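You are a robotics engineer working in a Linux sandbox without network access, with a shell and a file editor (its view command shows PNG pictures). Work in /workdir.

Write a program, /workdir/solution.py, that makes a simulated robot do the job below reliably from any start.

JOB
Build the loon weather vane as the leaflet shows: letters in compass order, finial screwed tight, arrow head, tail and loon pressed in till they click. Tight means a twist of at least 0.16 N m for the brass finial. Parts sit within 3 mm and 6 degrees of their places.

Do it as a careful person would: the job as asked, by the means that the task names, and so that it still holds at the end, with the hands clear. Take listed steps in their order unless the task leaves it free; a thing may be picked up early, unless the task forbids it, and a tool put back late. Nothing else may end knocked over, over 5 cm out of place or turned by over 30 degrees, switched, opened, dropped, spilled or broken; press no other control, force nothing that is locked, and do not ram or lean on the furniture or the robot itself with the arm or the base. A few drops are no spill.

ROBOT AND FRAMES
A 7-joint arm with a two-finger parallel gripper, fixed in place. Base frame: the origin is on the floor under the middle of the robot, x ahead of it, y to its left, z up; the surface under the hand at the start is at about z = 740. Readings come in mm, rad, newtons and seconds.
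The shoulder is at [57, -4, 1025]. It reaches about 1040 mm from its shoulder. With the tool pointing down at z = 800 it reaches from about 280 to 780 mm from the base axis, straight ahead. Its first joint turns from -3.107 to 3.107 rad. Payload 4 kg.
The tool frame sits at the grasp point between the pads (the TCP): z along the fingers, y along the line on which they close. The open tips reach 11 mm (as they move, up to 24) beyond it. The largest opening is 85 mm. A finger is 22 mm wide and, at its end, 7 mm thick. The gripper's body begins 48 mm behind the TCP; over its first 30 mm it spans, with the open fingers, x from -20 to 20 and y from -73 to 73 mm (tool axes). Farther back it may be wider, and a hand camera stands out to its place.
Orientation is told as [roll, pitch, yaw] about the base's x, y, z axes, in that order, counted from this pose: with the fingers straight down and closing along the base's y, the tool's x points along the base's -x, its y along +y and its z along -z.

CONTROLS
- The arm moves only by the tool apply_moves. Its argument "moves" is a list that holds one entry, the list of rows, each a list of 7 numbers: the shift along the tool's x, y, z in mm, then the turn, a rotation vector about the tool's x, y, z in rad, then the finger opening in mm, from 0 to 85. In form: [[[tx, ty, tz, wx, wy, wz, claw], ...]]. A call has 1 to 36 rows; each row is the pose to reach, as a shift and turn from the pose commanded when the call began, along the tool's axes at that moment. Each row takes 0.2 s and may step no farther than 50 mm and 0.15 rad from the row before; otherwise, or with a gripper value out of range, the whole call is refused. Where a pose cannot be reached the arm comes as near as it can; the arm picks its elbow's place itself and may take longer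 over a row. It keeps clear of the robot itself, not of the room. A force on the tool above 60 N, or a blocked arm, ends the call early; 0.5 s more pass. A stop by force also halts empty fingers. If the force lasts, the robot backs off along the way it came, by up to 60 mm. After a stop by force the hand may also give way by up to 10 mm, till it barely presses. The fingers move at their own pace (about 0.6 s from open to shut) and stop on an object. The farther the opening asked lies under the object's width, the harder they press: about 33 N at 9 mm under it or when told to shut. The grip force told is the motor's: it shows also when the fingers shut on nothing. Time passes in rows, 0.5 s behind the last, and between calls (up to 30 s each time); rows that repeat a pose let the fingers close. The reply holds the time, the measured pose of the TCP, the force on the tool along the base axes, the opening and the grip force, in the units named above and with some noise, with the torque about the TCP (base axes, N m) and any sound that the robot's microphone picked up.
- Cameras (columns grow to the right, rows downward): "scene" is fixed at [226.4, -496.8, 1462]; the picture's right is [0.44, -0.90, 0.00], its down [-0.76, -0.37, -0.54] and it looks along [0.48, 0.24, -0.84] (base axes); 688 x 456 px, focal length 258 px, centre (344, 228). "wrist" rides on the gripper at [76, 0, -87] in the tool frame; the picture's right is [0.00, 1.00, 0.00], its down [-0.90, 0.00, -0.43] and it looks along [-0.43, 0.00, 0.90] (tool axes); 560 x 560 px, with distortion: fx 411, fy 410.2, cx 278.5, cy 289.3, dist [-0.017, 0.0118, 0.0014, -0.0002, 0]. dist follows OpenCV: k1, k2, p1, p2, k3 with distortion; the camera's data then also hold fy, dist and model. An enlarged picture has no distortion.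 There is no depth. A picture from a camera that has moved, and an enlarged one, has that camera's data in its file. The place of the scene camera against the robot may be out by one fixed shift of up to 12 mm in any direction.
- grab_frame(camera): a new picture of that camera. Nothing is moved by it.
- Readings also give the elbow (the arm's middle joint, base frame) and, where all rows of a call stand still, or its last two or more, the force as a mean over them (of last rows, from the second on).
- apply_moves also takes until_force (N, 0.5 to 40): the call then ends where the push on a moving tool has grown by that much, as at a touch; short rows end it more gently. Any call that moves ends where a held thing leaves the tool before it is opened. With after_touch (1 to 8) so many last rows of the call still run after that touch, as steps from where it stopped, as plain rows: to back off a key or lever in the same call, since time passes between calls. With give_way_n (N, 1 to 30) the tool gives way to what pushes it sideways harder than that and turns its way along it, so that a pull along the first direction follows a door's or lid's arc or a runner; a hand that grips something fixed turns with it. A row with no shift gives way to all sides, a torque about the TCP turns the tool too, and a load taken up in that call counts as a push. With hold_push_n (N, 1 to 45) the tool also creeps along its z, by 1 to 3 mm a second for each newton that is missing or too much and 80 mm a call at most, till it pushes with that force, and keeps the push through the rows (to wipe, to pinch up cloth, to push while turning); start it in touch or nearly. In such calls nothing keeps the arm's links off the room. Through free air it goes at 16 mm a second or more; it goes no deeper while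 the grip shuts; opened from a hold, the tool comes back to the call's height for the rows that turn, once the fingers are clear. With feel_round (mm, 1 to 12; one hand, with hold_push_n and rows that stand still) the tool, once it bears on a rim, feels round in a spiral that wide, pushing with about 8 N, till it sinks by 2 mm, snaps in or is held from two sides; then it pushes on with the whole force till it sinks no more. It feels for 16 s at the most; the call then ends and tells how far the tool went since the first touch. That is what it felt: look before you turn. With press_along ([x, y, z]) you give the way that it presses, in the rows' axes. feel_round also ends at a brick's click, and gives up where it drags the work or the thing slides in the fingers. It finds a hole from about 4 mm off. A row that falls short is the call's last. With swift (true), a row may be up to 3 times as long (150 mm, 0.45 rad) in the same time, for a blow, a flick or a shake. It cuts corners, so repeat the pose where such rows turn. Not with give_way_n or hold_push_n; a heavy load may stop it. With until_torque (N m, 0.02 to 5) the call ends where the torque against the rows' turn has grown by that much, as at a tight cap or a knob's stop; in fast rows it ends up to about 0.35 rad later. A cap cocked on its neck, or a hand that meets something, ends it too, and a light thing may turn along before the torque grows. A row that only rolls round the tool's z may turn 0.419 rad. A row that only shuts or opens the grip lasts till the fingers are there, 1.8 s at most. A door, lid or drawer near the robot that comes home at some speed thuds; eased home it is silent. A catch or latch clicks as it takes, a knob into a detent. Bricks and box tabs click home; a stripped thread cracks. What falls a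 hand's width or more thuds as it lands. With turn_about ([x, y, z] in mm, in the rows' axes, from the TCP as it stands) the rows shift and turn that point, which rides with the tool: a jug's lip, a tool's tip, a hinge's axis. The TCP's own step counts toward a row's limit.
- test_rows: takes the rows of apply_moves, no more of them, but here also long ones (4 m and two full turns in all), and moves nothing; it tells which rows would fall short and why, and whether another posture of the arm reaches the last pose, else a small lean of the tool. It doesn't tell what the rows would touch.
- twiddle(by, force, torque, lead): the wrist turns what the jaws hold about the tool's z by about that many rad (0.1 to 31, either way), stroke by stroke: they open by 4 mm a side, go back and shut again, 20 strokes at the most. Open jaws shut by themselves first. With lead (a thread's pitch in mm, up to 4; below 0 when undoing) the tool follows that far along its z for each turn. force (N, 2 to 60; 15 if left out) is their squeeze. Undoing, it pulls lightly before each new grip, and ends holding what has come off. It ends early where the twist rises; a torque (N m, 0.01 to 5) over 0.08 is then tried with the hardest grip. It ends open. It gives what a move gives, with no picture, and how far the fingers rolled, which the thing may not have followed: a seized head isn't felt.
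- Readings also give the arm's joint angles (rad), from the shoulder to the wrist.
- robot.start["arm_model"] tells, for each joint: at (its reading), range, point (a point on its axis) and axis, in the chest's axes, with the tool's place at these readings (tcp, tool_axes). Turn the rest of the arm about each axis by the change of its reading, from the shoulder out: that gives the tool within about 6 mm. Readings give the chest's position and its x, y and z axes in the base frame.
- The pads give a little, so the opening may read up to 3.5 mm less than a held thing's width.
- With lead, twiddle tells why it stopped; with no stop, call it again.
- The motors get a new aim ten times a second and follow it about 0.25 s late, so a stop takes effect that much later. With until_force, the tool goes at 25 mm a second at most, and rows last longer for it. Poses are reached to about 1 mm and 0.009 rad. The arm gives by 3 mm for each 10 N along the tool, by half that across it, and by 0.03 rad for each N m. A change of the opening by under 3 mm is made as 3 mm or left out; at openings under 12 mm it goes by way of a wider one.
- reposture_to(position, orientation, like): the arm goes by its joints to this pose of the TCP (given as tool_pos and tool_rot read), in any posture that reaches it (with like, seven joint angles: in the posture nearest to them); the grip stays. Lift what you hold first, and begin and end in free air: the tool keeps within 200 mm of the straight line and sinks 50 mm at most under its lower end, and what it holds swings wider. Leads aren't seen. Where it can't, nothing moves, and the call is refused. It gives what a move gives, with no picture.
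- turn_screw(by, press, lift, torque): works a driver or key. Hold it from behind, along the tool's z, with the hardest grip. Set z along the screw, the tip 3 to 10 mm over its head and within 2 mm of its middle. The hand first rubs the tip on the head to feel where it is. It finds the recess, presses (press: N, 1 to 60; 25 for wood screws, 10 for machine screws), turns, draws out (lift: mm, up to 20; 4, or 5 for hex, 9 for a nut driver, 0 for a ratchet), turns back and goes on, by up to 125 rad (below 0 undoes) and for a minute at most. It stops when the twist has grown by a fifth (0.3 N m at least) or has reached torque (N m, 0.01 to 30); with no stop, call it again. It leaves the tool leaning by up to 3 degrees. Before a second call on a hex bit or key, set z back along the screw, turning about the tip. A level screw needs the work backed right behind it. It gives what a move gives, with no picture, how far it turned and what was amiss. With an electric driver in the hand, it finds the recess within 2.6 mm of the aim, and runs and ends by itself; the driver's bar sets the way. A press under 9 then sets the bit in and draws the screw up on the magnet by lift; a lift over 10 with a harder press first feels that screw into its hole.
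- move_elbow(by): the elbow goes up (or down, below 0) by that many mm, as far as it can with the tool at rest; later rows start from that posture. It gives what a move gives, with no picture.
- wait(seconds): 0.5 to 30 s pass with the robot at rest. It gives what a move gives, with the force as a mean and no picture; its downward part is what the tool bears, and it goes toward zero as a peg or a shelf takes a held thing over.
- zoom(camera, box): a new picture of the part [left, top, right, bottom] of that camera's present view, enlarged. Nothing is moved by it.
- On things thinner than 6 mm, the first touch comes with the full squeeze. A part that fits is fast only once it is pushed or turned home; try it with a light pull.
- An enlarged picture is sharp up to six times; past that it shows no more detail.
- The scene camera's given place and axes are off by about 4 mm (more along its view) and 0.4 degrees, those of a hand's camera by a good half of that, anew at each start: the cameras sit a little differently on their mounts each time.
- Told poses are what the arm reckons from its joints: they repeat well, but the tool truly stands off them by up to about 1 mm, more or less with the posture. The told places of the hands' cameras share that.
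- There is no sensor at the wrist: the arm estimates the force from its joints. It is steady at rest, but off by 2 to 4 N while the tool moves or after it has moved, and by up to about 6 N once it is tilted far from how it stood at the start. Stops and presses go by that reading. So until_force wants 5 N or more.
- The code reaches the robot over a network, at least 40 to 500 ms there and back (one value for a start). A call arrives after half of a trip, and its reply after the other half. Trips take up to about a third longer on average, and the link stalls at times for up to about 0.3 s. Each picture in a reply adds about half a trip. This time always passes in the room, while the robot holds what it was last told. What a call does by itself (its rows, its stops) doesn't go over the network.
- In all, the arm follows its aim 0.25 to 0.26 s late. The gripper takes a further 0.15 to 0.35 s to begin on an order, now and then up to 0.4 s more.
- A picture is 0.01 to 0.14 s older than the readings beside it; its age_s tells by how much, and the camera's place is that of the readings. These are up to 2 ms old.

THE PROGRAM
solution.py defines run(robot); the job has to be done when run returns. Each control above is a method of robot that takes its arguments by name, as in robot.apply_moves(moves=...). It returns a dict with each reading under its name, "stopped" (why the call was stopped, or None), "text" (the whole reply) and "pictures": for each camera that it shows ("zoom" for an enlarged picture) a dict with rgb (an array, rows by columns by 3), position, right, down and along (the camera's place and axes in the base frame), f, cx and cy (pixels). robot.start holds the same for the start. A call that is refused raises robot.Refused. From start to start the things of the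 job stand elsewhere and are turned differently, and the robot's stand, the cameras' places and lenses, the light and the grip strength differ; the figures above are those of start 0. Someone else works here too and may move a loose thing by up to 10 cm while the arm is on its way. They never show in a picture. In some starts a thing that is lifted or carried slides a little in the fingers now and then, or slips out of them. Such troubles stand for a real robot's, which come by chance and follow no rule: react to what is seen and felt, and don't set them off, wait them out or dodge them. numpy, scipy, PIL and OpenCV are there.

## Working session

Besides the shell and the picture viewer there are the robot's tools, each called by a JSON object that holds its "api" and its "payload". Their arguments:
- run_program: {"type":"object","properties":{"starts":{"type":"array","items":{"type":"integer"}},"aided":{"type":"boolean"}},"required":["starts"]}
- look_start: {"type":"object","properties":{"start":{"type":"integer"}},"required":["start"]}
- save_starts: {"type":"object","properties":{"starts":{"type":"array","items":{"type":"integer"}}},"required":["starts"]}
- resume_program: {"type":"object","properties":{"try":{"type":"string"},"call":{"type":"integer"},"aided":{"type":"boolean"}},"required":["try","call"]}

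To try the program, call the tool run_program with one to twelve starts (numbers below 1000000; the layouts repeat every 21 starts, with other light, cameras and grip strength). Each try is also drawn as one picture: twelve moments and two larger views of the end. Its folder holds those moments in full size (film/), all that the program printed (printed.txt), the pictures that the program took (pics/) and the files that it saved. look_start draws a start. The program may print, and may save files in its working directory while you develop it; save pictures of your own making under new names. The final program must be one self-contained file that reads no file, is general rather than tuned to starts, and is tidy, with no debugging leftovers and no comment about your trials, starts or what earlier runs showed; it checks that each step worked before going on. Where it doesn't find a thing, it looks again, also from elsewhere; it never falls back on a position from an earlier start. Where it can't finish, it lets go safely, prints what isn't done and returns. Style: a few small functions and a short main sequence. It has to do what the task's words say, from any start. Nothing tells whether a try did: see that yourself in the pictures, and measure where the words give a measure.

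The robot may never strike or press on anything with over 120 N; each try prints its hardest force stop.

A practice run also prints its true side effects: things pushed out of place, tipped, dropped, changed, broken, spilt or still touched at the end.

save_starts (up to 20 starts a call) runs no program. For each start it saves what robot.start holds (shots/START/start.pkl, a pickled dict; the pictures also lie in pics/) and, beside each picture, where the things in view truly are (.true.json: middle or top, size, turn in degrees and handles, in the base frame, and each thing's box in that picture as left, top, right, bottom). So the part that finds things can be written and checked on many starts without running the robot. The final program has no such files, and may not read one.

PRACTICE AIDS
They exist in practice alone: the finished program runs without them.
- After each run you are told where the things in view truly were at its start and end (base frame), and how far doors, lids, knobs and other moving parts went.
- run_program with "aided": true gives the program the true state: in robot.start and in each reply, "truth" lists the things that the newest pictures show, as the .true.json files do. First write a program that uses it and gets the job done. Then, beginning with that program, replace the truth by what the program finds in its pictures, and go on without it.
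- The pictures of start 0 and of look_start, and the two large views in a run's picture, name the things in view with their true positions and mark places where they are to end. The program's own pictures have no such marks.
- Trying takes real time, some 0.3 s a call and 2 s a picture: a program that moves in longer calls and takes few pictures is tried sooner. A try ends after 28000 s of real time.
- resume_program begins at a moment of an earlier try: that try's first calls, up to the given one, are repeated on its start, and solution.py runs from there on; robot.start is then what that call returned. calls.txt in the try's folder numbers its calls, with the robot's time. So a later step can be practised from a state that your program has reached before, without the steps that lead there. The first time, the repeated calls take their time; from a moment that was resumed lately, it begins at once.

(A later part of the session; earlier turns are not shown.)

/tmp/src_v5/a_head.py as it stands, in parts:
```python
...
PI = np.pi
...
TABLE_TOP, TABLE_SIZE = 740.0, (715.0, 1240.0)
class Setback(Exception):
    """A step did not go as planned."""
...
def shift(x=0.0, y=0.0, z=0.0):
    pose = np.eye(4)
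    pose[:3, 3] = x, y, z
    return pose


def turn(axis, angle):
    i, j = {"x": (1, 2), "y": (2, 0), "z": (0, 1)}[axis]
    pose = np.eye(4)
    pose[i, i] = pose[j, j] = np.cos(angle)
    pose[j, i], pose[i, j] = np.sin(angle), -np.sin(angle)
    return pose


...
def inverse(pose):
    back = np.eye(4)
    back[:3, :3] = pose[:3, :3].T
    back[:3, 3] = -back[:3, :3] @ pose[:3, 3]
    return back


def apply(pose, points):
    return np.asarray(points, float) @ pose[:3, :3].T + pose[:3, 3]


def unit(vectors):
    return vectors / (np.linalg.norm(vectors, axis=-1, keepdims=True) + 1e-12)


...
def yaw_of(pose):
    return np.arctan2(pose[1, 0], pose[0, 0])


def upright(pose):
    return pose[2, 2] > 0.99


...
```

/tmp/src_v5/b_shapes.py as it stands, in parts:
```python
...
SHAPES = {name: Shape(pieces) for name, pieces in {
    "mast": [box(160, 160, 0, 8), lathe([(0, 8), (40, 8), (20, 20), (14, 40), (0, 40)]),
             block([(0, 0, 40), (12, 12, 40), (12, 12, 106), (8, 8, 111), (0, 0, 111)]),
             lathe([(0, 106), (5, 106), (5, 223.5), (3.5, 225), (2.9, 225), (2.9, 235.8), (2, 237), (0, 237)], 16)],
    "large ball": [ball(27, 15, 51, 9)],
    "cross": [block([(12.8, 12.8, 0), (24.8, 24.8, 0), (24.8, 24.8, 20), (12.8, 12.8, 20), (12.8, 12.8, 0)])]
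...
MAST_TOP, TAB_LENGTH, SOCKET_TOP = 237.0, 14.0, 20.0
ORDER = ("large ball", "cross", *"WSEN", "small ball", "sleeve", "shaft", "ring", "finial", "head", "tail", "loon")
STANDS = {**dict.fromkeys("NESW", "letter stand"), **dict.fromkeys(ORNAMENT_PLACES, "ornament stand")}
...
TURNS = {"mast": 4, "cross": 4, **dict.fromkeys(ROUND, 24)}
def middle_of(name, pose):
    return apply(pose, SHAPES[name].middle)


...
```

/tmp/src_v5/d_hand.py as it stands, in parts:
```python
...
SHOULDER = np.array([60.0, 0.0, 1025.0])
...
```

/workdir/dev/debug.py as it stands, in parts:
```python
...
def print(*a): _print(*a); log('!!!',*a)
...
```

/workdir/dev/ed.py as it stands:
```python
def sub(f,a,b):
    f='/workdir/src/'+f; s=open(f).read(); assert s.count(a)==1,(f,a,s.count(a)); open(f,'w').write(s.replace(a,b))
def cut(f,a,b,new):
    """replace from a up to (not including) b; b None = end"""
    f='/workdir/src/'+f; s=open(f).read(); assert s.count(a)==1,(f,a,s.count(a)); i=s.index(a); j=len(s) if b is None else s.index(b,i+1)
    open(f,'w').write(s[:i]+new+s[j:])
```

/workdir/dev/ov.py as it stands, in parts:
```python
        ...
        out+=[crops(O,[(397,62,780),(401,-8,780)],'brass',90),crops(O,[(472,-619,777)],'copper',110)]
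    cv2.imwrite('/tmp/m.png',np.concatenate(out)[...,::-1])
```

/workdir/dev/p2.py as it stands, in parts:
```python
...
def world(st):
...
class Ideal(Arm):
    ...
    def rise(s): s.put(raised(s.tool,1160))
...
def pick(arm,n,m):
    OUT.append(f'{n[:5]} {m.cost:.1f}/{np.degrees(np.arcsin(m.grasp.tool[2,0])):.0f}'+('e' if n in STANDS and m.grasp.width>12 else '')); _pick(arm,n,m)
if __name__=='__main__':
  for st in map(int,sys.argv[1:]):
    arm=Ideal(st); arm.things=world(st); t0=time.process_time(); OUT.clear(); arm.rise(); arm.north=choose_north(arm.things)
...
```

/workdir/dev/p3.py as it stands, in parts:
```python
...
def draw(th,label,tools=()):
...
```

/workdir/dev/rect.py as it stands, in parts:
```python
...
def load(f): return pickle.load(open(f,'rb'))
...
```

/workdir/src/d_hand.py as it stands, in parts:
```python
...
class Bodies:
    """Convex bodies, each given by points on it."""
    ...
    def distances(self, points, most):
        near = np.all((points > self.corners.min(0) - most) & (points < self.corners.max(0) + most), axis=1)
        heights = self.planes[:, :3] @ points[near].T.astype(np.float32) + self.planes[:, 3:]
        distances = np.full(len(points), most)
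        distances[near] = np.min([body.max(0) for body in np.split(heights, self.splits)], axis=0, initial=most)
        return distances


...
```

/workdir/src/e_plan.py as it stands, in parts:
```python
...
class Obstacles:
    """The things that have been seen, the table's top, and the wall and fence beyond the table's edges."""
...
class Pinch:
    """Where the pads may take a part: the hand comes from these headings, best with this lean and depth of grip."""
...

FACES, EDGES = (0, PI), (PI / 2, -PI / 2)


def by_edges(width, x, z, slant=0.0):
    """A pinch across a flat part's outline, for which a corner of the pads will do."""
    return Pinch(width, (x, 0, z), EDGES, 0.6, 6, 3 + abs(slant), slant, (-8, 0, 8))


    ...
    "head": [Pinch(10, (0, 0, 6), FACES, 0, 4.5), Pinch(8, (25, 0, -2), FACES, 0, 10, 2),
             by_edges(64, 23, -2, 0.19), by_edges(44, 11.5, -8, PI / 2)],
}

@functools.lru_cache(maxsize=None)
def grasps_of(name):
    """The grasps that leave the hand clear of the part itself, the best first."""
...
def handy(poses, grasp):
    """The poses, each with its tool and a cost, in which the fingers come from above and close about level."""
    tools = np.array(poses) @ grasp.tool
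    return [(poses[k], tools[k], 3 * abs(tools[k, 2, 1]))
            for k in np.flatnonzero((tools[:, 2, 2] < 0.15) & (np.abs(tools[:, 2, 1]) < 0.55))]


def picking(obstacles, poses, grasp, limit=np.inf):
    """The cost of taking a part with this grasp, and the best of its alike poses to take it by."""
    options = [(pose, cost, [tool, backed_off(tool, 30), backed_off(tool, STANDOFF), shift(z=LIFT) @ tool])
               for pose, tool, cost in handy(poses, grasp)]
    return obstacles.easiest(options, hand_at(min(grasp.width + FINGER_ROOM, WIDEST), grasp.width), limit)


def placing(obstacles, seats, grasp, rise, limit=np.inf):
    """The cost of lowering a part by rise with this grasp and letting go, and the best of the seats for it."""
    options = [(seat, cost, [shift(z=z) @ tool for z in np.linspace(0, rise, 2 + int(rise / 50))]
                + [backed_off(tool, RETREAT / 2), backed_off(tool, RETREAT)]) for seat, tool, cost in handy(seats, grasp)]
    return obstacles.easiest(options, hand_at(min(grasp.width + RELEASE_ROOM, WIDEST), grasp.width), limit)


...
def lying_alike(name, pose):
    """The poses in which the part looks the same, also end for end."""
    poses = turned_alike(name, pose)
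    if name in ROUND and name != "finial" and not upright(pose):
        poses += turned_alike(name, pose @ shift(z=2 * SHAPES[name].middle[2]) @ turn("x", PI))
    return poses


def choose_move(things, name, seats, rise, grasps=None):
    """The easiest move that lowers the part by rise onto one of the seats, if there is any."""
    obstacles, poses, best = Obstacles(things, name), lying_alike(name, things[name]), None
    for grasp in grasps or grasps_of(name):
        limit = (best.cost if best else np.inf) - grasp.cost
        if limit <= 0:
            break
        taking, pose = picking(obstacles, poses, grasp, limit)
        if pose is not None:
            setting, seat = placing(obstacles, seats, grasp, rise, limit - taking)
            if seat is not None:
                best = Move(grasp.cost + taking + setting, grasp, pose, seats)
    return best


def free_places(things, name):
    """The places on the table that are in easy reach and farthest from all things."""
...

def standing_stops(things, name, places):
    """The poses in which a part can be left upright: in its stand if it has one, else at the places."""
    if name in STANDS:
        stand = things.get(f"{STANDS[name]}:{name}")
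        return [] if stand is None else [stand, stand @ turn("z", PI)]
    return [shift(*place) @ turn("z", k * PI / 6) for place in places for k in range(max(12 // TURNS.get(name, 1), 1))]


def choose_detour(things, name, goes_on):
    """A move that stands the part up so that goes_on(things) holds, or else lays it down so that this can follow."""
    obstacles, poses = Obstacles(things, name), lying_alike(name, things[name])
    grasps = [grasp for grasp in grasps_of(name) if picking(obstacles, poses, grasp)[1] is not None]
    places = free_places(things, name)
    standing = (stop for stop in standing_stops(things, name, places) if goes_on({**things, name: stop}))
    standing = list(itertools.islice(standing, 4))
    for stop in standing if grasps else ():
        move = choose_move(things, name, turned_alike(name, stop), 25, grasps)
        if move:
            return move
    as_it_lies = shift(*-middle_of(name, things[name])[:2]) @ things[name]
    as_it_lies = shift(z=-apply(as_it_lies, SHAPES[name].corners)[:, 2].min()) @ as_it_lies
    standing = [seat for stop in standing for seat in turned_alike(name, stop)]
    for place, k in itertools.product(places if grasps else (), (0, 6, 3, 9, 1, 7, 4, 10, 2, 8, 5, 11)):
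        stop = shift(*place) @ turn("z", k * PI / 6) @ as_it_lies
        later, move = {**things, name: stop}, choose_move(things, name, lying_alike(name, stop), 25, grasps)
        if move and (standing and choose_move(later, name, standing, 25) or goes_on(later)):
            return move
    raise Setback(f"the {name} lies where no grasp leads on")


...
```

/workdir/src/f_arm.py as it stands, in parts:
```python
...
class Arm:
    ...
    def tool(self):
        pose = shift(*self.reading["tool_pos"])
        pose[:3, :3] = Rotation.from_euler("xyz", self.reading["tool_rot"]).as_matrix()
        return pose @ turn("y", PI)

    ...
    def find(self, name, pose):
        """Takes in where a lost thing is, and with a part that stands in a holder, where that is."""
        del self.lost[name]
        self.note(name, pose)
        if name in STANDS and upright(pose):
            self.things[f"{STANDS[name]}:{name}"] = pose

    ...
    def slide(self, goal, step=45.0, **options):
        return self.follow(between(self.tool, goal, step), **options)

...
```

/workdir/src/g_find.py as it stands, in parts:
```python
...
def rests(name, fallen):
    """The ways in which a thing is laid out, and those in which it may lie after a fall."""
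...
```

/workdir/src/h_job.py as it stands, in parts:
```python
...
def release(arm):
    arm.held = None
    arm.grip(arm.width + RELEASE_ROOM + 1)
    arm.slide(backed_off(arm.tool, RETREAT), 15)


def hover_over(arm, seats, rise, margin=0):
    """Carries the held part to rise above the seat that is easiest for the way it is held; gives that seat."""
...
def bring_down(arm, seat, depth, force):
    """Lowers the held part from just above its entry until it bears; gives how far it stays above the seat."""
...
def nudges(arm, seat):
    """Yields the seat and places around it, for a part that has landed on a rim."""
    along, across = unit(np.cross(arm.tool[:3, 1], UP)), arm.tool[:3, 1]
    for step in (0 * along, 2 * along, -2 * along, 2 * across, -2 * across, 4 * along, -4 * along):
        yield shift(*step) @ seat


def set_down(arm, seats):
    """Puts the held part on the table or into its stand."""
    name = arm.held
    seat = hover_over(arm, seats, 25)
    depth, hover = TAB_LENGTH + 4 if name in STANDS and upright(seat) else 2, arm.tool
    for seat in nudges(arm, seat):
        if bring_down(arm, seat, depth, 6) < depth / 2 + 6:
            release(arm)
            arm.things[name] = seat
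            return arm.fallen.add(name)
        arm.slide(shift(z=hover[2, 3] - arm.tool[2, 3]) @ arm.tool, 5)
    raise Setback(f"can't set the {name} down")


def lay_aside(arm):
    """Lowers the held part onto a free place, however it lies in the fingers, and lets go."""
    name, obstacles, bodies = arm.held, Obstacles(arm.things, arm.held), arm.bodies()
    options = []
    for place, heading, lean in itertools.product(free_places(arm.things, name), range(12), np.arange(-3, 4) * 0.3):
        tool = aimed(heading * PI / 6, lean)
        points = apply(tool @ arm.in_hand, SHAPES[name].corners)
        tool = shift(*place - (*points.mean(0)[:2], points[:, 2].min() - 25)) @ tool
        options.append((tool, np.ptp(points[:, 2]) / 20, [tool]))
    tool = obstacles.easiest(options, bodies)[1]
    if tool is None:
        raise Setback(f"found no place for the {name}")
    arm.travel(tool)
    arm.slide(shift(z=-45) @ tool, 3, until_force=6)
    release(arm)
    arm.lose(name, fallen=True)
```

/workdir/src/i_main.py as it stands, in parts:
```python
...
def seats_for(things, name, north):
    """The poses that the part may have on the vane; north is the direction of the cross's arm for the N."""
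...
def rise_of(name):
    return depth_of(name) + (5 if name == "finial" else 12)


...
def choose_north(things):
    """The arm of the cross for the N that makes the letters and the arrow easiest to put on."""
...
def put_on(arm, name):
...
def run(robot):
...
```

```bash
cd /workdir/dev; cat > p4.py <<'E'
# random drops, ideal robot: p4.py seed0 seed1 [part]
exec(open('p3.py').read().split("if __name__=='__main__':\n    ims")[0])
def case(seed,only=None):
    rng=np.random.default_rng(seed); st=[s for s in range(20) if s!=13][seed%19]; arm=Ideal(st); arm.things=th=world(st)
    f=f'/tmp/north{st}.pk'
    if not os.path.exists(f): pickle.dump(choose_north(th),open(f,'wb'))
    arm.north=load(f); name=only or ORDER[rng.integers(len(ORDER))]
    for n in ORDER[:ORDER.index(name)]: th[n]=seats_for(th,n,arm.north)[0]; arm.built.append(n)
    pts=cKDTree(Obstacles(th,name).points); R=rests(name,True)
    R=R[1:3] if name in STANDS else R
    while True:
        r=R[rng.integers(len(R))]; r=turn('z',rng.uniform(0,2*PI))@r; p=middle_of(name,th[name])[:2]+rng.normal(0,60,2)
        P=shift(*p-middle_of(name,r)[:2],740)@r; q=apply(inverse(th['table']),apply(P,SHAPES[name].corners))
        if pts.query(apply(P,SHAPES[name].points))[0].min()>3 and (abs(q[:,:2])<np.array(TABLE_SIZE)/2-10).all() and not (abs(apply(inverse(th['mast']),(*p,740))[:2])<80).all() and not (abs(apply(inverse(th['leaflet']),(*p,740))[:2])<(210,96)).all(): break
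    th[name]=P; arm.fallen.add(name); return arm,name,st
if __name__=='__main__':
  for seed in (range(int(sys.argv[1]),int(sys.argv[2])) if sys.argv[1].isdigit() else eval(sys.argv[1])):
    arm,name,st=case(seed,sys.argv[3] if sys.argv[3:] else None); t0=time.process_time(); OUT.clear(); arm.rise(); th=dict(arm.things)
    try: put_on(arm,name)
    except Setback as e: OUT.append(f'**{e}**'); cv2.imwrite(f'/tmp/fail{seed}.png',draw(th,f'{seed} {name}'))
    print(seed,st,'up' if upright(th[name]) else 'flat',' '.join(OUT),f'| cpu {time.process_time()-t0:.0f}s',flush=True)
E
sed -i "s/OUT.append(f'{n\[:5\]} {m.cost:.1f}\/{np.degrees(np.arcsin(m.grasp.tool\[2,0\])):.0f}'+('e' if n in STANDS and m.grasp.width>12 else ''))/OUT.append(f'{n[:5]} {m.cost:.1f}\/{np.degrees(np.arctan2(m.grasp.tool[2,0],-m.grasp.tool[2,2])):.0f}w{m.grasp.width}')/" p2.py; grep -n "OUT.append(f'{n" p2.py
(timeout 560 python p4.py 0 38 > /tmp/a.txt 2>&1 &  timeout 560 python p4.py 47 85 > /tmp/b.txt 2>&1; wait); cat /tmp/a.txt /tmp/b.txt
```

```text
50:    OUT.append(f'{n[:5]} {m.cost:.1f}/{np.degrees(np.arctan2(m.grasp.tool[2,0],-m.grasp.tool[2,2])):.0f}w{m.grasp.width}'); _pick(arm,n,m)
0 0 flat **the head lies where no grasp leads on** | cpu 34s
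1 1 flat small 1.7/45w37 | cpu 8s
2 2 flat head 7.7/-90w64 | cpu 1s
3 3 flat **the head lies where no grasp leads on** | cpu 50s
4 4 up finia 1.9/68w27 finia 0.8/0w27 | cpu 3s
5 5 up ring 1.4/0w22 <1 peeks> | cpu 2s
6 6 up small 1.4/30w37 | cpu 7s
47 9 up cross 1.6/23w10 | cpu 1s
48 10 up cross 1.3/30w10 | cpu 1s
49 11 flat large 0.8/53w53 | cpu 2s
50 12 up finia 0.3/30w27 finia 0.8/0w27 | cpu 3s
/workdir/src/f_arm.py:92: UserWarning: Gimbal lock detected. Setting third angle to zero since it is not possible to uniquely determine all angles.
  if not self.follow(find_route(Obstacles(self.things, self.held), self.bodies(), self.tool, goal)):
/workdir/src/f_arm.py:91: UserWarning: Gimbal lock detected. Setting third angle to zero since it is not possible to uniquely determine all angles.
  self.rise()
/workdir/src/f_arm.py:75: UserWarning: Gimbal lock detected. Setting third angle to zero since it is not possible to uniquely determine all angles.
  return self.follow(between(self.tool, goal, step), **options)
/workdir/src/i_main.py:162: UserWarning: Gimbal lock detected. Setting third angle to zero since it is not possible to uniquely determine all angles.
  if bring_down(arm, shift(*aside) @ seat, depth_of(name), 8) < (9 if name == "finial" else 4):
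51 14 flat N 6.2/-90w34 | cpu 1s
52 15 flat **the loon lies where no grasp leads on** | cpu 85s
53 16 flat finia 2.3/-53w27 finia 1.3/0w27 | cpu 3s
```

```bash
cd /workdir/dev; cat > p5.py <<'E'
exec(open('p4.py').read().split("if __name__=='__main__':\n  for seed")[0])
import faulthandler; faulthandler.dump_traceback_later(100,exit=True)
seed=int(sys.argv[1]); arm,name,st=case(seed); th=arm.things; print(name,st)
ob,poses=Obstacles(th,name),lying_alike(name,th[name])
def d(g): return f'{np.degrees(np.arctan2(g.tool[2,0],-g.tool[2,2])):.0f}w{g.width}'
import collections
t=time.time(); G=[g for g in grasps_of(name) if picking(ob,poses,g)[1] is not None]; print(len(G),collections.Counter(map(d,G)),time.time()-t)
free={'table':th['table']}; pl=free_places(th,name)[0]; A=shift(*-middle_of(name,th[name])[:2],-740)@th[name]
G=[g for g in grasps_of(name) if picking(Obstacles(free),[shift(*pl)@turn('z',k*PI/6)@A for k in range(12)],g)[1] is not None]; print('free',collections.Counter(map(d,G)))
print('seat',collections.Counter(d(g) for g in G if placing(ob,seats_for(th,name,arm.north),g,rise_of(name))[1] is not None))
if name in STANDS: print('stand',collections.Counter(d(g) for g in G if placing(ob,standing_stops(th,name,[]),g,25)[1] is not None))
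if len(sys.argv)>2: arm.rise(); put_on(arm,name)
E
python p5.py 0 & python p5.py 52; wait; python p5.py 7 1 2>&1 | tail -12 | cut -c1-200
```

```text
head 0
2 Counter({'-44w44': 1, '-42w44': 1}) 1.243105173110962
free Counter({'135w44': 4, '-45w44': 4, '90w64': 3, '150w44': 3, '142w44': 3, '-90w64': 3, '-30w44': 3, '-38w44': 3, '45w64': 2, '52w64': 2, '128w64': 2, '135w64': 2, '142w64': 2, '150w64': 2, '-30w64': 2, '-37w64': 2, '-180w44': 2, '-45w64': 2, '163w44': 2, '-52w64': 2, '138w44': 2, '145w44': 2, '147w44': 2, '-128w64': 2, '-135w64': 2, '-33w44': 2, '-35w44': 2, '-42w44': 2, '-17w44': 2, '-0w44': 2, '60w64': 1, '68w64': 1, '75w64': 1, '82w64': 1, '98w64': 1, '105w64': 1, '112w64': 1, '120w64': 1, '136w44': 1, '-60w64': 1, '-68w64': 1, '-75w64': 1, '137w44': 1, '-82w64': 1, '140w44': 1, '-98w64': 1, '-105w64': 1, '-112w64': 1, '-120w64': 1, '-40w44': 1, '-43w44': 1, '-44w44': 1})
seat Counter()
stand Counter()
loon 15
89 Counter({'90w74': 6, '-90w74': 6, '-45w19': 6, '45w74': 4, '-45w74': 4, '-135w74': 4, '53w74': 3, '60w74': 3, '82w74': 3, '120w74': 3, '-53w74': 3, '163w19': 3, '150w19': 3, '-60w74': 3, '136w19': 3, '-82w74': 3, '135w19': 3, '-120w74': 3, '-128w74': 3, '68w74': 2, '75w74': 2, '105w74': 2, '112w74': 2, '142w19': 2, '-68w74': 2, '138w19': 2, '-75w74': 2, '-105w74': 2, '-112w74': 2}) 2.262058973312378
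free Counter({'150w19': 7, '-30w19': 7, '-45w19': 7, '90w74': 6, '-90w74': 6, '142w19': 5, '135w19': 5, '45w74': 4, '135w74': 4, '142w74': 4, '150w74': 4, '-30w74': 4, '-38w74': 4, '-45w74': 4, '-180w19': 4, '145w19': 4, '-135w74': 4, '147w19': 4, '-33w19': 4, '-35w19': 4, '-38w19': 4, '-0w19': 4, '53w74': 3, '60w74': 3, '82w74': 3, '98w74': 3, '120w74': 3, '128w74': 3, '-163w19': 3, '-53w74': 3, '163w19': 3, '-60w74': 3, '138w19': 3, '136w19': 3, '-82w74': 3, '140w19': 3, '-98w74': 3, '-120w74': 3, '-128w74': 3, '-40w19': 3, '-17w19': 3, '17w19': 3, '68w74': 2, '75w74': 2, '105w74': 2, '112w74': 2, '-68w74': 2, '-75w74': 2, '-105w74': 2, '-112w74': 2, '-42w19': 2, '-43w19': 2, '-44w19': 1})
seat Counter()
stand Counter()
loon 7
84 Counter({'-45w19': 7, '90w74': 6, '-90w74': 6, '142w19': 5, '135w19': 5, '45w74': 4, '-45w74': 4, '82w74': 3, '98w74': 3, '150w19': 3, '138w19': 3, '136w19': 3, '-82w74': 3, '140w19': 3, '-98w74': 
free Counter({'150w19': 7, '-30w19': 7, '-45w19': 7, '90w74': 6, '-90w74': 6, '142w19': 5, '135w19': 5, '45w74': 4, '135w74': 4, '142w74': 4, '150w74': 4, '-30w74': 4, '-38w74': 4, '-45w74': 4, '-180w
seat Counter()
stand Counter({'45w74': 4, '-30w74': 4, '-38w74': 4, '-45w74': 4, '53w74': 3, '-53w74': 3, '-60w74': 3, '-68w74': 2})
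```

```bash
cd /workdir/dev; env | grep -i thread; time (timeout 250 python -c "
import cProfile,pstats,sys
sys.argv=['p4.py','7','8']
cProfile.run(compile(open('p4.py').read(),'p4','exec'),'/tmp/prof')
pstats.Stats('/tmp/prof').sort_stats('cumtime').print_stats(22)" 2>&1 | grep -vE "^$" | cut -c1-140 | tail -26)
```

```text
         3369740 function calls (3353223 primitive calls) in 6.642 seconds
   Ordered by: cumulative time
   List reduced from 2437 to 22 due to restriction <22>
   ncalls  tottime  percall  cumtime  percall filename:lineno(function)
    429/1    0.011    0.000    7.972    7.972 {built-in method builtins.exec}
        1    0.000    0.000    7.972    7.972 p4:1(<module>)
        1    0.000    0.000    5.461    5.461 /workdir/src/i_main.py:184(put_on)
        1    0.000    0.000    5.212    5.212 /workdir/src/i_main.py:53(fetch)
        6    0.005    0.001    3.587    0.598 /workdir/src/e_plan.py:167(choose_move)
     1997    0.135    0.000    3.476    0.002 /workdir/src/e_plan.py:24(gaps)
     4580    0.010    0.000    3.332    0.001 /workdir/src/e_plan.py:48(easiest)
     4352    0.017    0.000    3.248    0.001 /workdir/src/e_plan.py:136(picking)
      451    0.017    0.000    2.966    0.007 /workdir/src/e_plan.py:39(crowding)
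        4    0.000    0.000    2.690    0.672 /workdir/src/i_main.py:32(direct_move)
        1    0.000    0.000    2.442    2.442 <string>:1(<module>)
        1    0.002    0.002    2.342    2.342 /workdir/src/e_plan.py:204(choose_detour)
     4685    0.985    0.000    2.223    0.000 /workdir/src/d_hand.py:60(distances)
    497/1    0.004    0.000    1.519    1.519 <frozen importlib._bootstrap>:1349(_find_and_load)
    496/1    0.003    0.000    1.519    1.519 <frozen importlib._bootstrap>:1304(_find_and_load_unlocked)
    476/1    0.002    0.000    1.518    1.518 <frozen importlib._bootstrap>:911(_load_unlocked)
    387/1    0.001    0.000    1.518    1.518 <frozen importlib._bootstrap_external>:1017(exec_module)
   1166/3    0.002    0.000    1.518    0.506 <frozen importlib._bootstrap>:480(_call_with_frames_removed)
        1    0.000    0.000    1.517    1.517 /workdir/dev/sv.py:1(<module>)
        1    0.000    0.000    1.515    1.515 /workdir/dev/lay.py:1(<module>)
        1    0.001    0.001    1.514    1.514 /workdir/dev/lib.py:1(<module>)
   122948    0.953    0.000    0.953    0.000 {method 'reduce' of 'numpy.ufunc' objects}
real	0m8.212s
user	0m11.316s
sys	0m0.099s
```

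```bash
cd /workdir/dev; python - <<'E'
from ed import *
cut('e_plan.py','def standing_stops','def choose_detour','''def standing_stops(things, name, places):
    """The poses in which a part can be left upright: well into a stand where it has room, else at the places."""
    if name not in STANDS:
        return [shift(*place) @ turn("z", k * PI / 6) for place in places for k in range(max(12 // TURNS.get(name, 1), 1))]
    others = Obstacles({key: pose for key, pose in things.items() if ":" not in key}, name).points
    stops = [pose @ shift(z=5) @ turn("z", yaw) for key, pose in things.items() if key.startswith(STANDS[name])
             for yaw in (0, PI)]
    return [stop for stop in stops if Bodies([apply(stop, SHAPES[name].corners)]).distances(others, 9.0).min() > 4]


''')
sub('e_plan.py','itertools.islice(standing, 4)','itertools.islice(standing, 6)')
sub('e_plan.py','by_edges(64, 23, -2, 0.19)','by_edges(65, 23, 1.5, 0.245)')
sub('f_arm.py','''self.things[f"{STANDS[name]}:{name}"] = pose''','''self.things[f"{STANDS[name]}:{name}"] = shift(*pose[:3, 3]) @ turn("z", yaw_of(pose))''')
cut('h_job.py','def set_down','def lay_aside','''def set_down(arm, seats):
    """Puts the held part on the table or into a stand."""
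    name = arm.held
    seat = hover_over(arm, seats, 25)
    in_stand, hover = name in STANDS and upright(seat), arm.tool
    for seat in nudges(arm, seat):
        if bring_down(arm, seat, TAB_LENGTH - 2 if in_stand else 2, 6) < (4 if in_stand else 12):
            release(arm)
            arm.things[name] = shift(*seat[:2, 3], TABLE_TOP) @ turn("z", yaw_of(seat)) @ rests(name, False)[0] if in_stand else seat
            return arm.fallen.add(name)
        arm.slide(shift(z=hover[2, 3] - arm.tool[2, 3]) @ arm.tool, 5)
    raise Setback(f"can't set the {name} down")


''')
E
cat >> ~/.bashrc <<'E'
E
sed -i '1i import os; os.environ["OMP_NUM_THREADS"]=os.environ["OPENBLAS_NUM_THREADS"]="1"; import warnings; warnings.simplefilter("ignore")' lib.py; head -3 sv.py lay.py | cut -c1-100; export OMP_NUM_THREADS=1 OPENBLAS_NUM_THREADS=1
(timeout 560 python p4.py 0 47 > /tmp/a.txt 2>&1 &  timeout 560 python p4.py 47 100 > /tmp/b.txt 2>&1; wait); cat /tmp/a.txt /tmp/b.txt | grep -vE " up (ring|cross|small|large|sleev|shaft) [^ ]* (<1 peeks> )?\|"
```

```text
==> sv.py <==
from lay import *
def mosaic(v,k):
    T=[View(cv2.imdecode(t[0],1),np.eye(4),t[1],(t[2]-.5,t[3]-.5)) for t in v['tiles']]; n=int(len(T

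==> lay.py <==
from lib import *
import json
def truth_of(st):
0 0 flat **the head lies where no grasp leads on** | cpu 18s
1 1 flat small 1.7/45w37 | cpu 2s
2 2 flat head 5.8/45w65 | cpu 0s
3 3 flat head 5.6/45w65 | cpu 0s
4 4 up finia 1.9/68w27 finia 0.8/0w27 | cpu 2s
7 7 flat loon 5.4/90w74 loon 0.5/0w12 | cpu 5s
8 8 flat finia 1.5/98w27 finia 1.2/68w27 finia 1.0/0w27 | cpu 13s
9 9 flat N 4.0/53w34 | cpu 1s
10 10 up finia 6.7/5w27 | cpu 1s
12 12 flat **the shaft lies where no grasp leads on** | cpu 2s
13 14 flat tail 6.6/-38w75 tail 4.3/30w8 | cpu 5s
14 15 flat **the W lies where no grasp leads on** | cpu 0s
15 16 flat loon 5.5/82w74 loon 0.6/0w12 | cpu 4s
16 17 flat **the sleeve lies where no grasp leads on** | cpu 248s
17 18 flat finia 2.4/68w27 finia 0.8/0w27 | cpu 18s
18 19 flat tail 4.7/90w75 tail 5.0/90w75 <1 peeks> | cpu 4s
19 0 flat **the shaft lies where no grasp leads on** | cpu 2s
20 1 flat tail 5.5/142w75 tail 5.1/45w75 tail 1.8/0w10 | cpu 5s
21 2 flat **the E lies where no grasp leads on** | cpu 0s
22 3 flat finia 1.2/60w27 finia 1.1/0w27 | cpu 2s
23 4 flat large 0.4/53w53 | cpu 1s
24 5 flat N 4.0/53w34 N 1.0/15w8 | cpu 6s
26 7 flat tail 4.1/90w75 tail 6.0/-38w75 tail 4.2/30w8 | cpu 9s
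27 8 flat large 1.5/75w53 | cpu 1s
29 10 flat loon 6.8/60w74 | cpu 1s
31 12 flat **the sleeve lies where no grasp leads on** | cpu 17s
32 14 flat tail 5.6/15w50 tail 6.6/-30w75 tail 4.3/30w8 | cpu 14s
33 15 flat tail 5.7/90w75 | cpu 1s
36 18 flat N 4.8/105w34 N 4.3/45w34 N 0.4/0w8 | cpu 3s
37 19 flat W 5.0/45w46 | cpu 0s
38 0 flat **the S lies where no grasp leads on** | cpu 1s
39 1 flat loon 4.9/82w74 loon 0.6/0w12 | cpu 7s
49 11 flat large 0.8/53w53 | cpu 2s
50 12 up finia 0.3/30w27 finia 0.8/0w27 | cpu 3s
51 14 flat N 6.2/-90w34 | cpu 1s
52 15 flat loon 5.7/90w74 loon 0.5/0w12 | cpu 3s
53 16 flat finia 2.3/-53w27 finia 1.3/0w27 | cpu 2s
54 17 flat E 4.3/112w34 E 3.7/45w34 E 0.4/0w8 | cpu 2s
55 18 flat loon 6.2/135w19 loon 6.4/53w74 | cpu 3s
56 19 flat **the N lies where no grasp leads on** | cpu 1s
57 0 flat large 0.2/53w53 | cpu 1s
58 1 flat **the sleeve lies where no grasp leads on** | cpu 256s
59 2 flat head 7.6/60w65 | cpu 1s
60 3 flat W 4.1/60w46 W 0.4/0w8 | cpu 1s
61 4 flat N 4.1/75w34 | cpu 1s
62 5 flat small 3.2/45w37 | cpu 4s
```

```bash
cd /workdir/dev; export OMP_NUM_THREADS=1 OPENBLAS_NUM_THREADS=1; cat > p6.py <<'E'
exec(open('p4.py').read().split("if __name__=='__main__':\n  for seed")[0])
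def close(th,name,label):
    k=.8; c=middle_of(name,th[name]); im=np.full((330,330,3),255,np.uint8); px=lambda p:np.round(np.stack([(p[...,0]-c[0])*k+165,165-(p[...,1]-c[1])*k],-1)).astype(np.int32)
    cv2.polylines(im,[px(apply(th['table'],np.array([(1,1,0),(-1,1,0),(-1,-1,0),(1,-1,0)])*(*np.array(TABLE_SIZE)/2,0)))],1,(0,0,0))
    for n,p in sorted(th.items(),key=lambda t:(':' not in t[0],t[0]==name)):
        if n=='table': continue
        for piece in SHAPES[n.split(':')[0]].pieces:
            q=apply(p,piece.reshape(-1,3)); cv2.fillConvexPoly(im,cv2.convexHull(px(q)),(0,0,255) if n==name else (150,200,220) if ':' in n else (60,60,60) if q[:,2].max()>800 else (150,150,150))
    cv2.line(im,(165,165),tuple(map(int,px(c+30*unit(SHOULDER-c)))),(0,160,0)); cv2.rectangle(im,(0,0),(329,329),(0,0,0))
    cv2.putText(im,f'{label} r={np.linalg.norm((c-SHOULDER)[:2]):.0f}',(5,20),0,.6,(200,0,0),2); return im
ims=[]
for seed in map(int,sys.argv[1:]):
    arm,name,st=case(seed); th=arm.things; ob,poses=Obstacles(th,name),lying_alike(name,th[name])
    G=[g for g in grasps_of(name) if picking(ob,poses,g)[1] is not None]; ims.append(close(th,name,f'{seed} {name} n={len(G)}'))
ims+=[ims[0]*0]*(-len(ims)%4); cv2.imwrite('/tmp/m.png',np.concatenate([np.concatenate(ims[i:i+4],1) for i in range(0,len(ims),4)]))
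E
python p6.py 0 12 14 16 19 21 31 38 56 58
```

```text
(no output)
```

View /tmp/m.png

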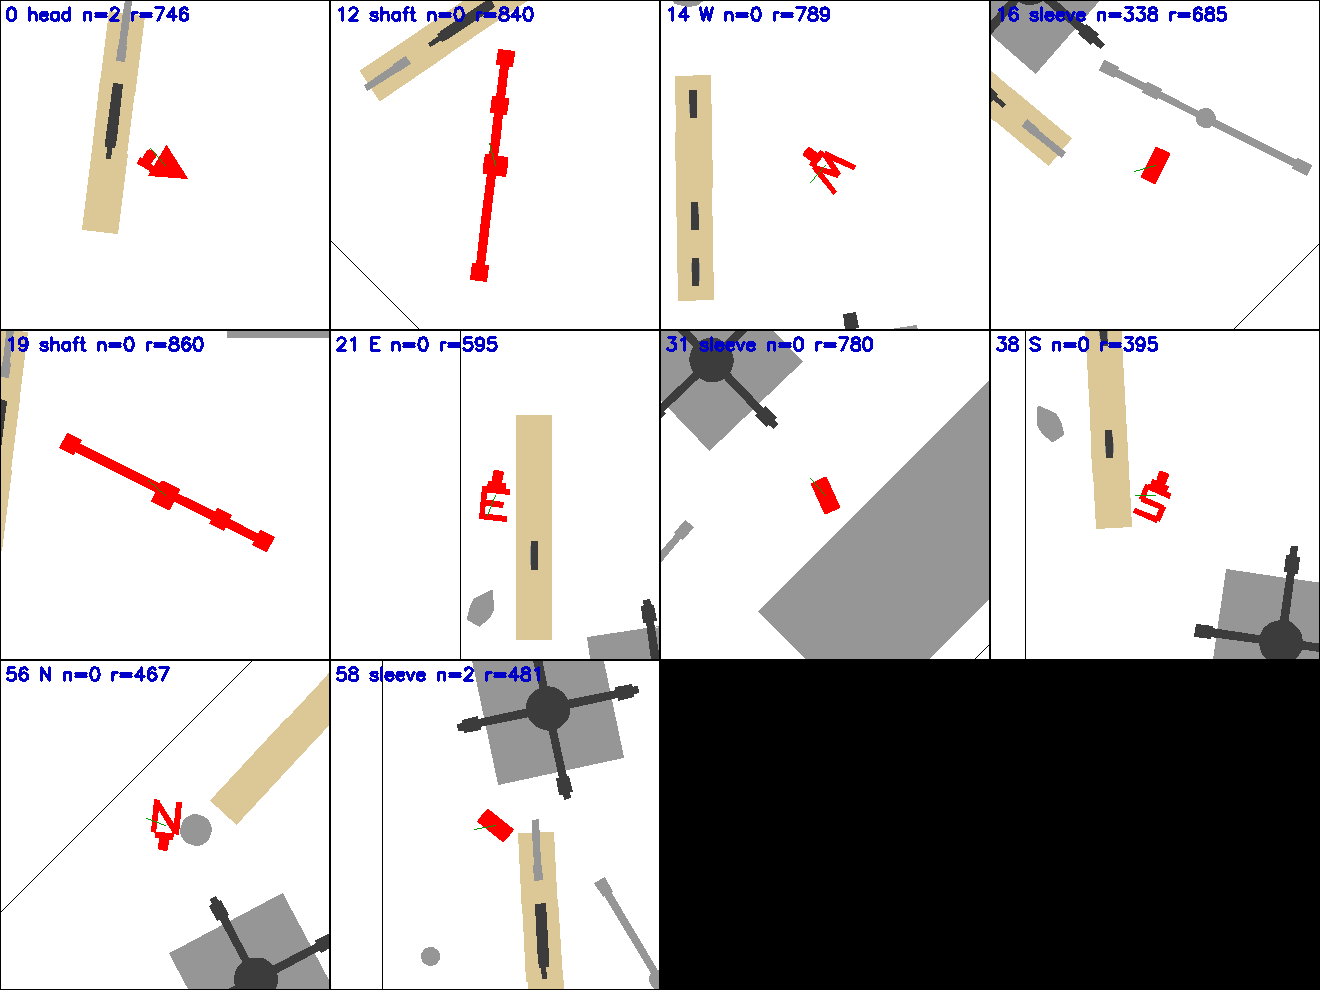

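```bash
cd /workdir/dev; export OMP_NUM_THREADS=1 OPENBLAS_NUM_THREADS=1; python - <<'E'
from ed import *
f='e_plan.py'
cut(f,'def by_edges','@functools.lru_cache(maxsize=None)\ndef grasps_of','''def by_edges(width, x, z, slant=0.0, cost=3.0):
    """A pinch across a flat part's outline, for which a corner of the pads will do."""
    return Pinch(width, (x, 0, z), EDGES, 0.6, 6, cost, slant, CORNERS)


def calipers(name):
    """Pinches between opposite points of a flat part's outline, for getting it out of a tight spot."""
    points, pinches = np.unique(SHAPES[name].points[:, ::2].round(), axis=0), []
    for slant in np.arange(2, 11) * PI / 12:
        way, across = np.array([np.cos(slant), -np.sin(slant)]), np.array([np.sin(slant), np.cos(slant)])
        along = points @ way
        pairs = itertools.product(points[along < along.min() + 1.5], points[along > along.max() - 1.5])
        a, b = min(pairs, key=lambda pair: abs((pair[1] - pair[0]) @ across))
        if abs((b - a) @ across) < 8 and np.ptp(along) < 77:
            pinches.append(by_edges(round(np.ptp(along)), *(a + b) / 2, slant, 5))
    return pinches


def askew(z, depth, widths):
    """Pinches of a lying round part that close more and more along its axis; widths are given by slant."""
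    return [Pinch(width, (0, 0, z), EDGES, 1.2, depth, 3, slant) for slant, width in widths.items()]


PINCHES = {
    "large ball": [Pinch(53, (0, 0, 25.5), (0,), 0.7, 11), *askew(25.5, 11, {0.5: 53, 1.05: 59, PI / 2: 51})],
    "cross": [Pinch(10, (x, 0, 12), FACES, 0, 10, x / 80) for x in (30, 48, 66)],
    **{name: [Pinch(8, (0, 0, 28), FACES), by_edges(width, 0, z), by_edges(12, 0, -9, 0, 5), *calipers(name)]
       for name, width, z in (("N", 34, 36), ("E", 34, 43), ("S", 34, 43), ("W", 46, 44))},
    "small ball": [Pinch(37, (0, 0, 17.5), (0,), 0.5, 11), *askew(17.5, 11, {0.5: 37, 1.05: 42, PI / 2: 35})],
    "sleeve": [Pinch(20, (0, 0, 26), (0,), 0.4), Pinch(20, (0, 0, 26), (0,), 0.7, 10, 1.5, 0, CORNERS),
               by_edges(41, 0, 20.5, PI / 2)],
    "shaft": [*(Pinch(8, (x, 0, 11), FACES, 0, 8.5) for x in (-29, 29)),
              Pinch(24, (0, 0, 23), tuple(np.arange(8) * PI / 4), 0, 6, 2.5, 0, CORNERS),
              *(by_edges(10, x, 10, PI / 2) for x in (-29, 29))],
    "ring": [Pinch(22, (0, 0, 7), (0,), 0, 5.5), Pinch(22, (0, 0, 4.5), (0,), 0.6, 5, 2, 0, CORNERS)],
    "finial": [Pinch(27, (0, 0, 21), (0,)), *askew(23, 11, {PI / 2: 46})],
    "tail": [Pinch(10, (0, 0, 6), FACES, 0, 4.5), Pinch(8, (-26, 0, 3), FACES, 0, 12, 2),
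             by_edges(75, -28.5, 9), *calipers("tail")],
    "loon": [Pinch(12, (0, 0, 20), FACES, 0, 11), by_edges(74, -9, 14), by_edges(19, -22, 17, PI / 2), *calipers("loon")],
    "head": [Pinch(10, (0, 0, 6), FACES, 0, 4.5), Pinch(8, (25, 0, -2), FACES, 0, 10, 2),
             by_edges(65, 23, 1.5, 0.245), *calipers("head")],
}


''')
sub(f,'FACES, EDGES = (0, PI), (PI / 2, -PI / 2)','FACES, EDGES, CORNERS = (0, PI), (PI / 2, -PI / 2), (-8, 0, 8)')
sub(f,'''        if limit <= 0:
            break
        taking, pose = picking(obstacles, poses, grasp, limit)
        if pose is not None:
''','''        if limit <= 0:
            break
        taking, pose = picking(obstacles, poses, grasp, limit) if handy(seats, grasp) else (np.inf, None)
        if pose is not None:
''')
E
python - <<'E'
exec(open("lib.py").read())
for n in STANDS: print(n,[(p.width,round(np.degrees(p.slant)),np.round(p.point[::2]).tolist()) for p in calipers(n)],len(grasps_of(n)))
E
(timeout 500 python p4.py "[0,12,14,16,19]" > /tmp/a.txt 2>&1 &  timeout 500 python p4.py "[21,38,56,58]" > /tmp/b.txt 2>&1; wait); cat /tmp/a.txt /tmp/b.txt
```

```text
N [(65, 75, [-8.0, 16.0]), (61, 90, [-8.0, 17.0]), (65, 105, [8.0, 16.0])] 5460
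E [(65, 75, [-8.0, 16.0]), (61, 90, [-6.0, 16.0]), (65, 105, [8.0, 16.0])] 5460
S [(64, 75, [-2.0, 17.0]), (61, 90, [-6.0, 16.0]), (65, 105, [8.0, 16.0])] 5460
W [(66, 60, [-8.0, 16.0]), (66, 75, [-8.0, 17.0]), (66, 105, [8.0, 17.0]), (66, 120, [8.0, 16.0])] 6612
tail [(63, 60, [-47.0, -10.0]), (50, 90, [-63.0, -10.0])] 4086
loon [(55, 45, [-16.0, 2.0]), (69, 105, [8.0, 18.0])] 4264
head [(43, 75, [15.0, -6.0]), (44, 90, [12.0, -8.0]), (43, 105, [15.0, -10.0]), (40, 120, [22.0, -13.0])] 6528
0 0 flat **the head lies where no grasp leads on** | cpu 20s
12 12 flat shaft 3.9/138w10 shaft 3.3/38w24 shaft 0.4/7w8 | cpu 11s
14 15 flat W 5.8/60w66 W 6.1/-90w46 | cpu 4s
16 17 flat sleev 2.3/38w20 | cpu 3s
19 0 flat shaft 4.1/138w10 shaft 4.5/-23w24 shaft 0.4/7w8 | cpu 8s
21 2 flat E 5.9/142w61 E 3.9/53w34 | cpu 3s
38 0 flat S 6.2/45w12 S 3.7/45w34 | cpu 4s
56 19 flat N 5.9/67w65 N 5.9/-90w34 | cpu 4s
58 1 flat sleev 3.5/82w20 | cpu 3s
```

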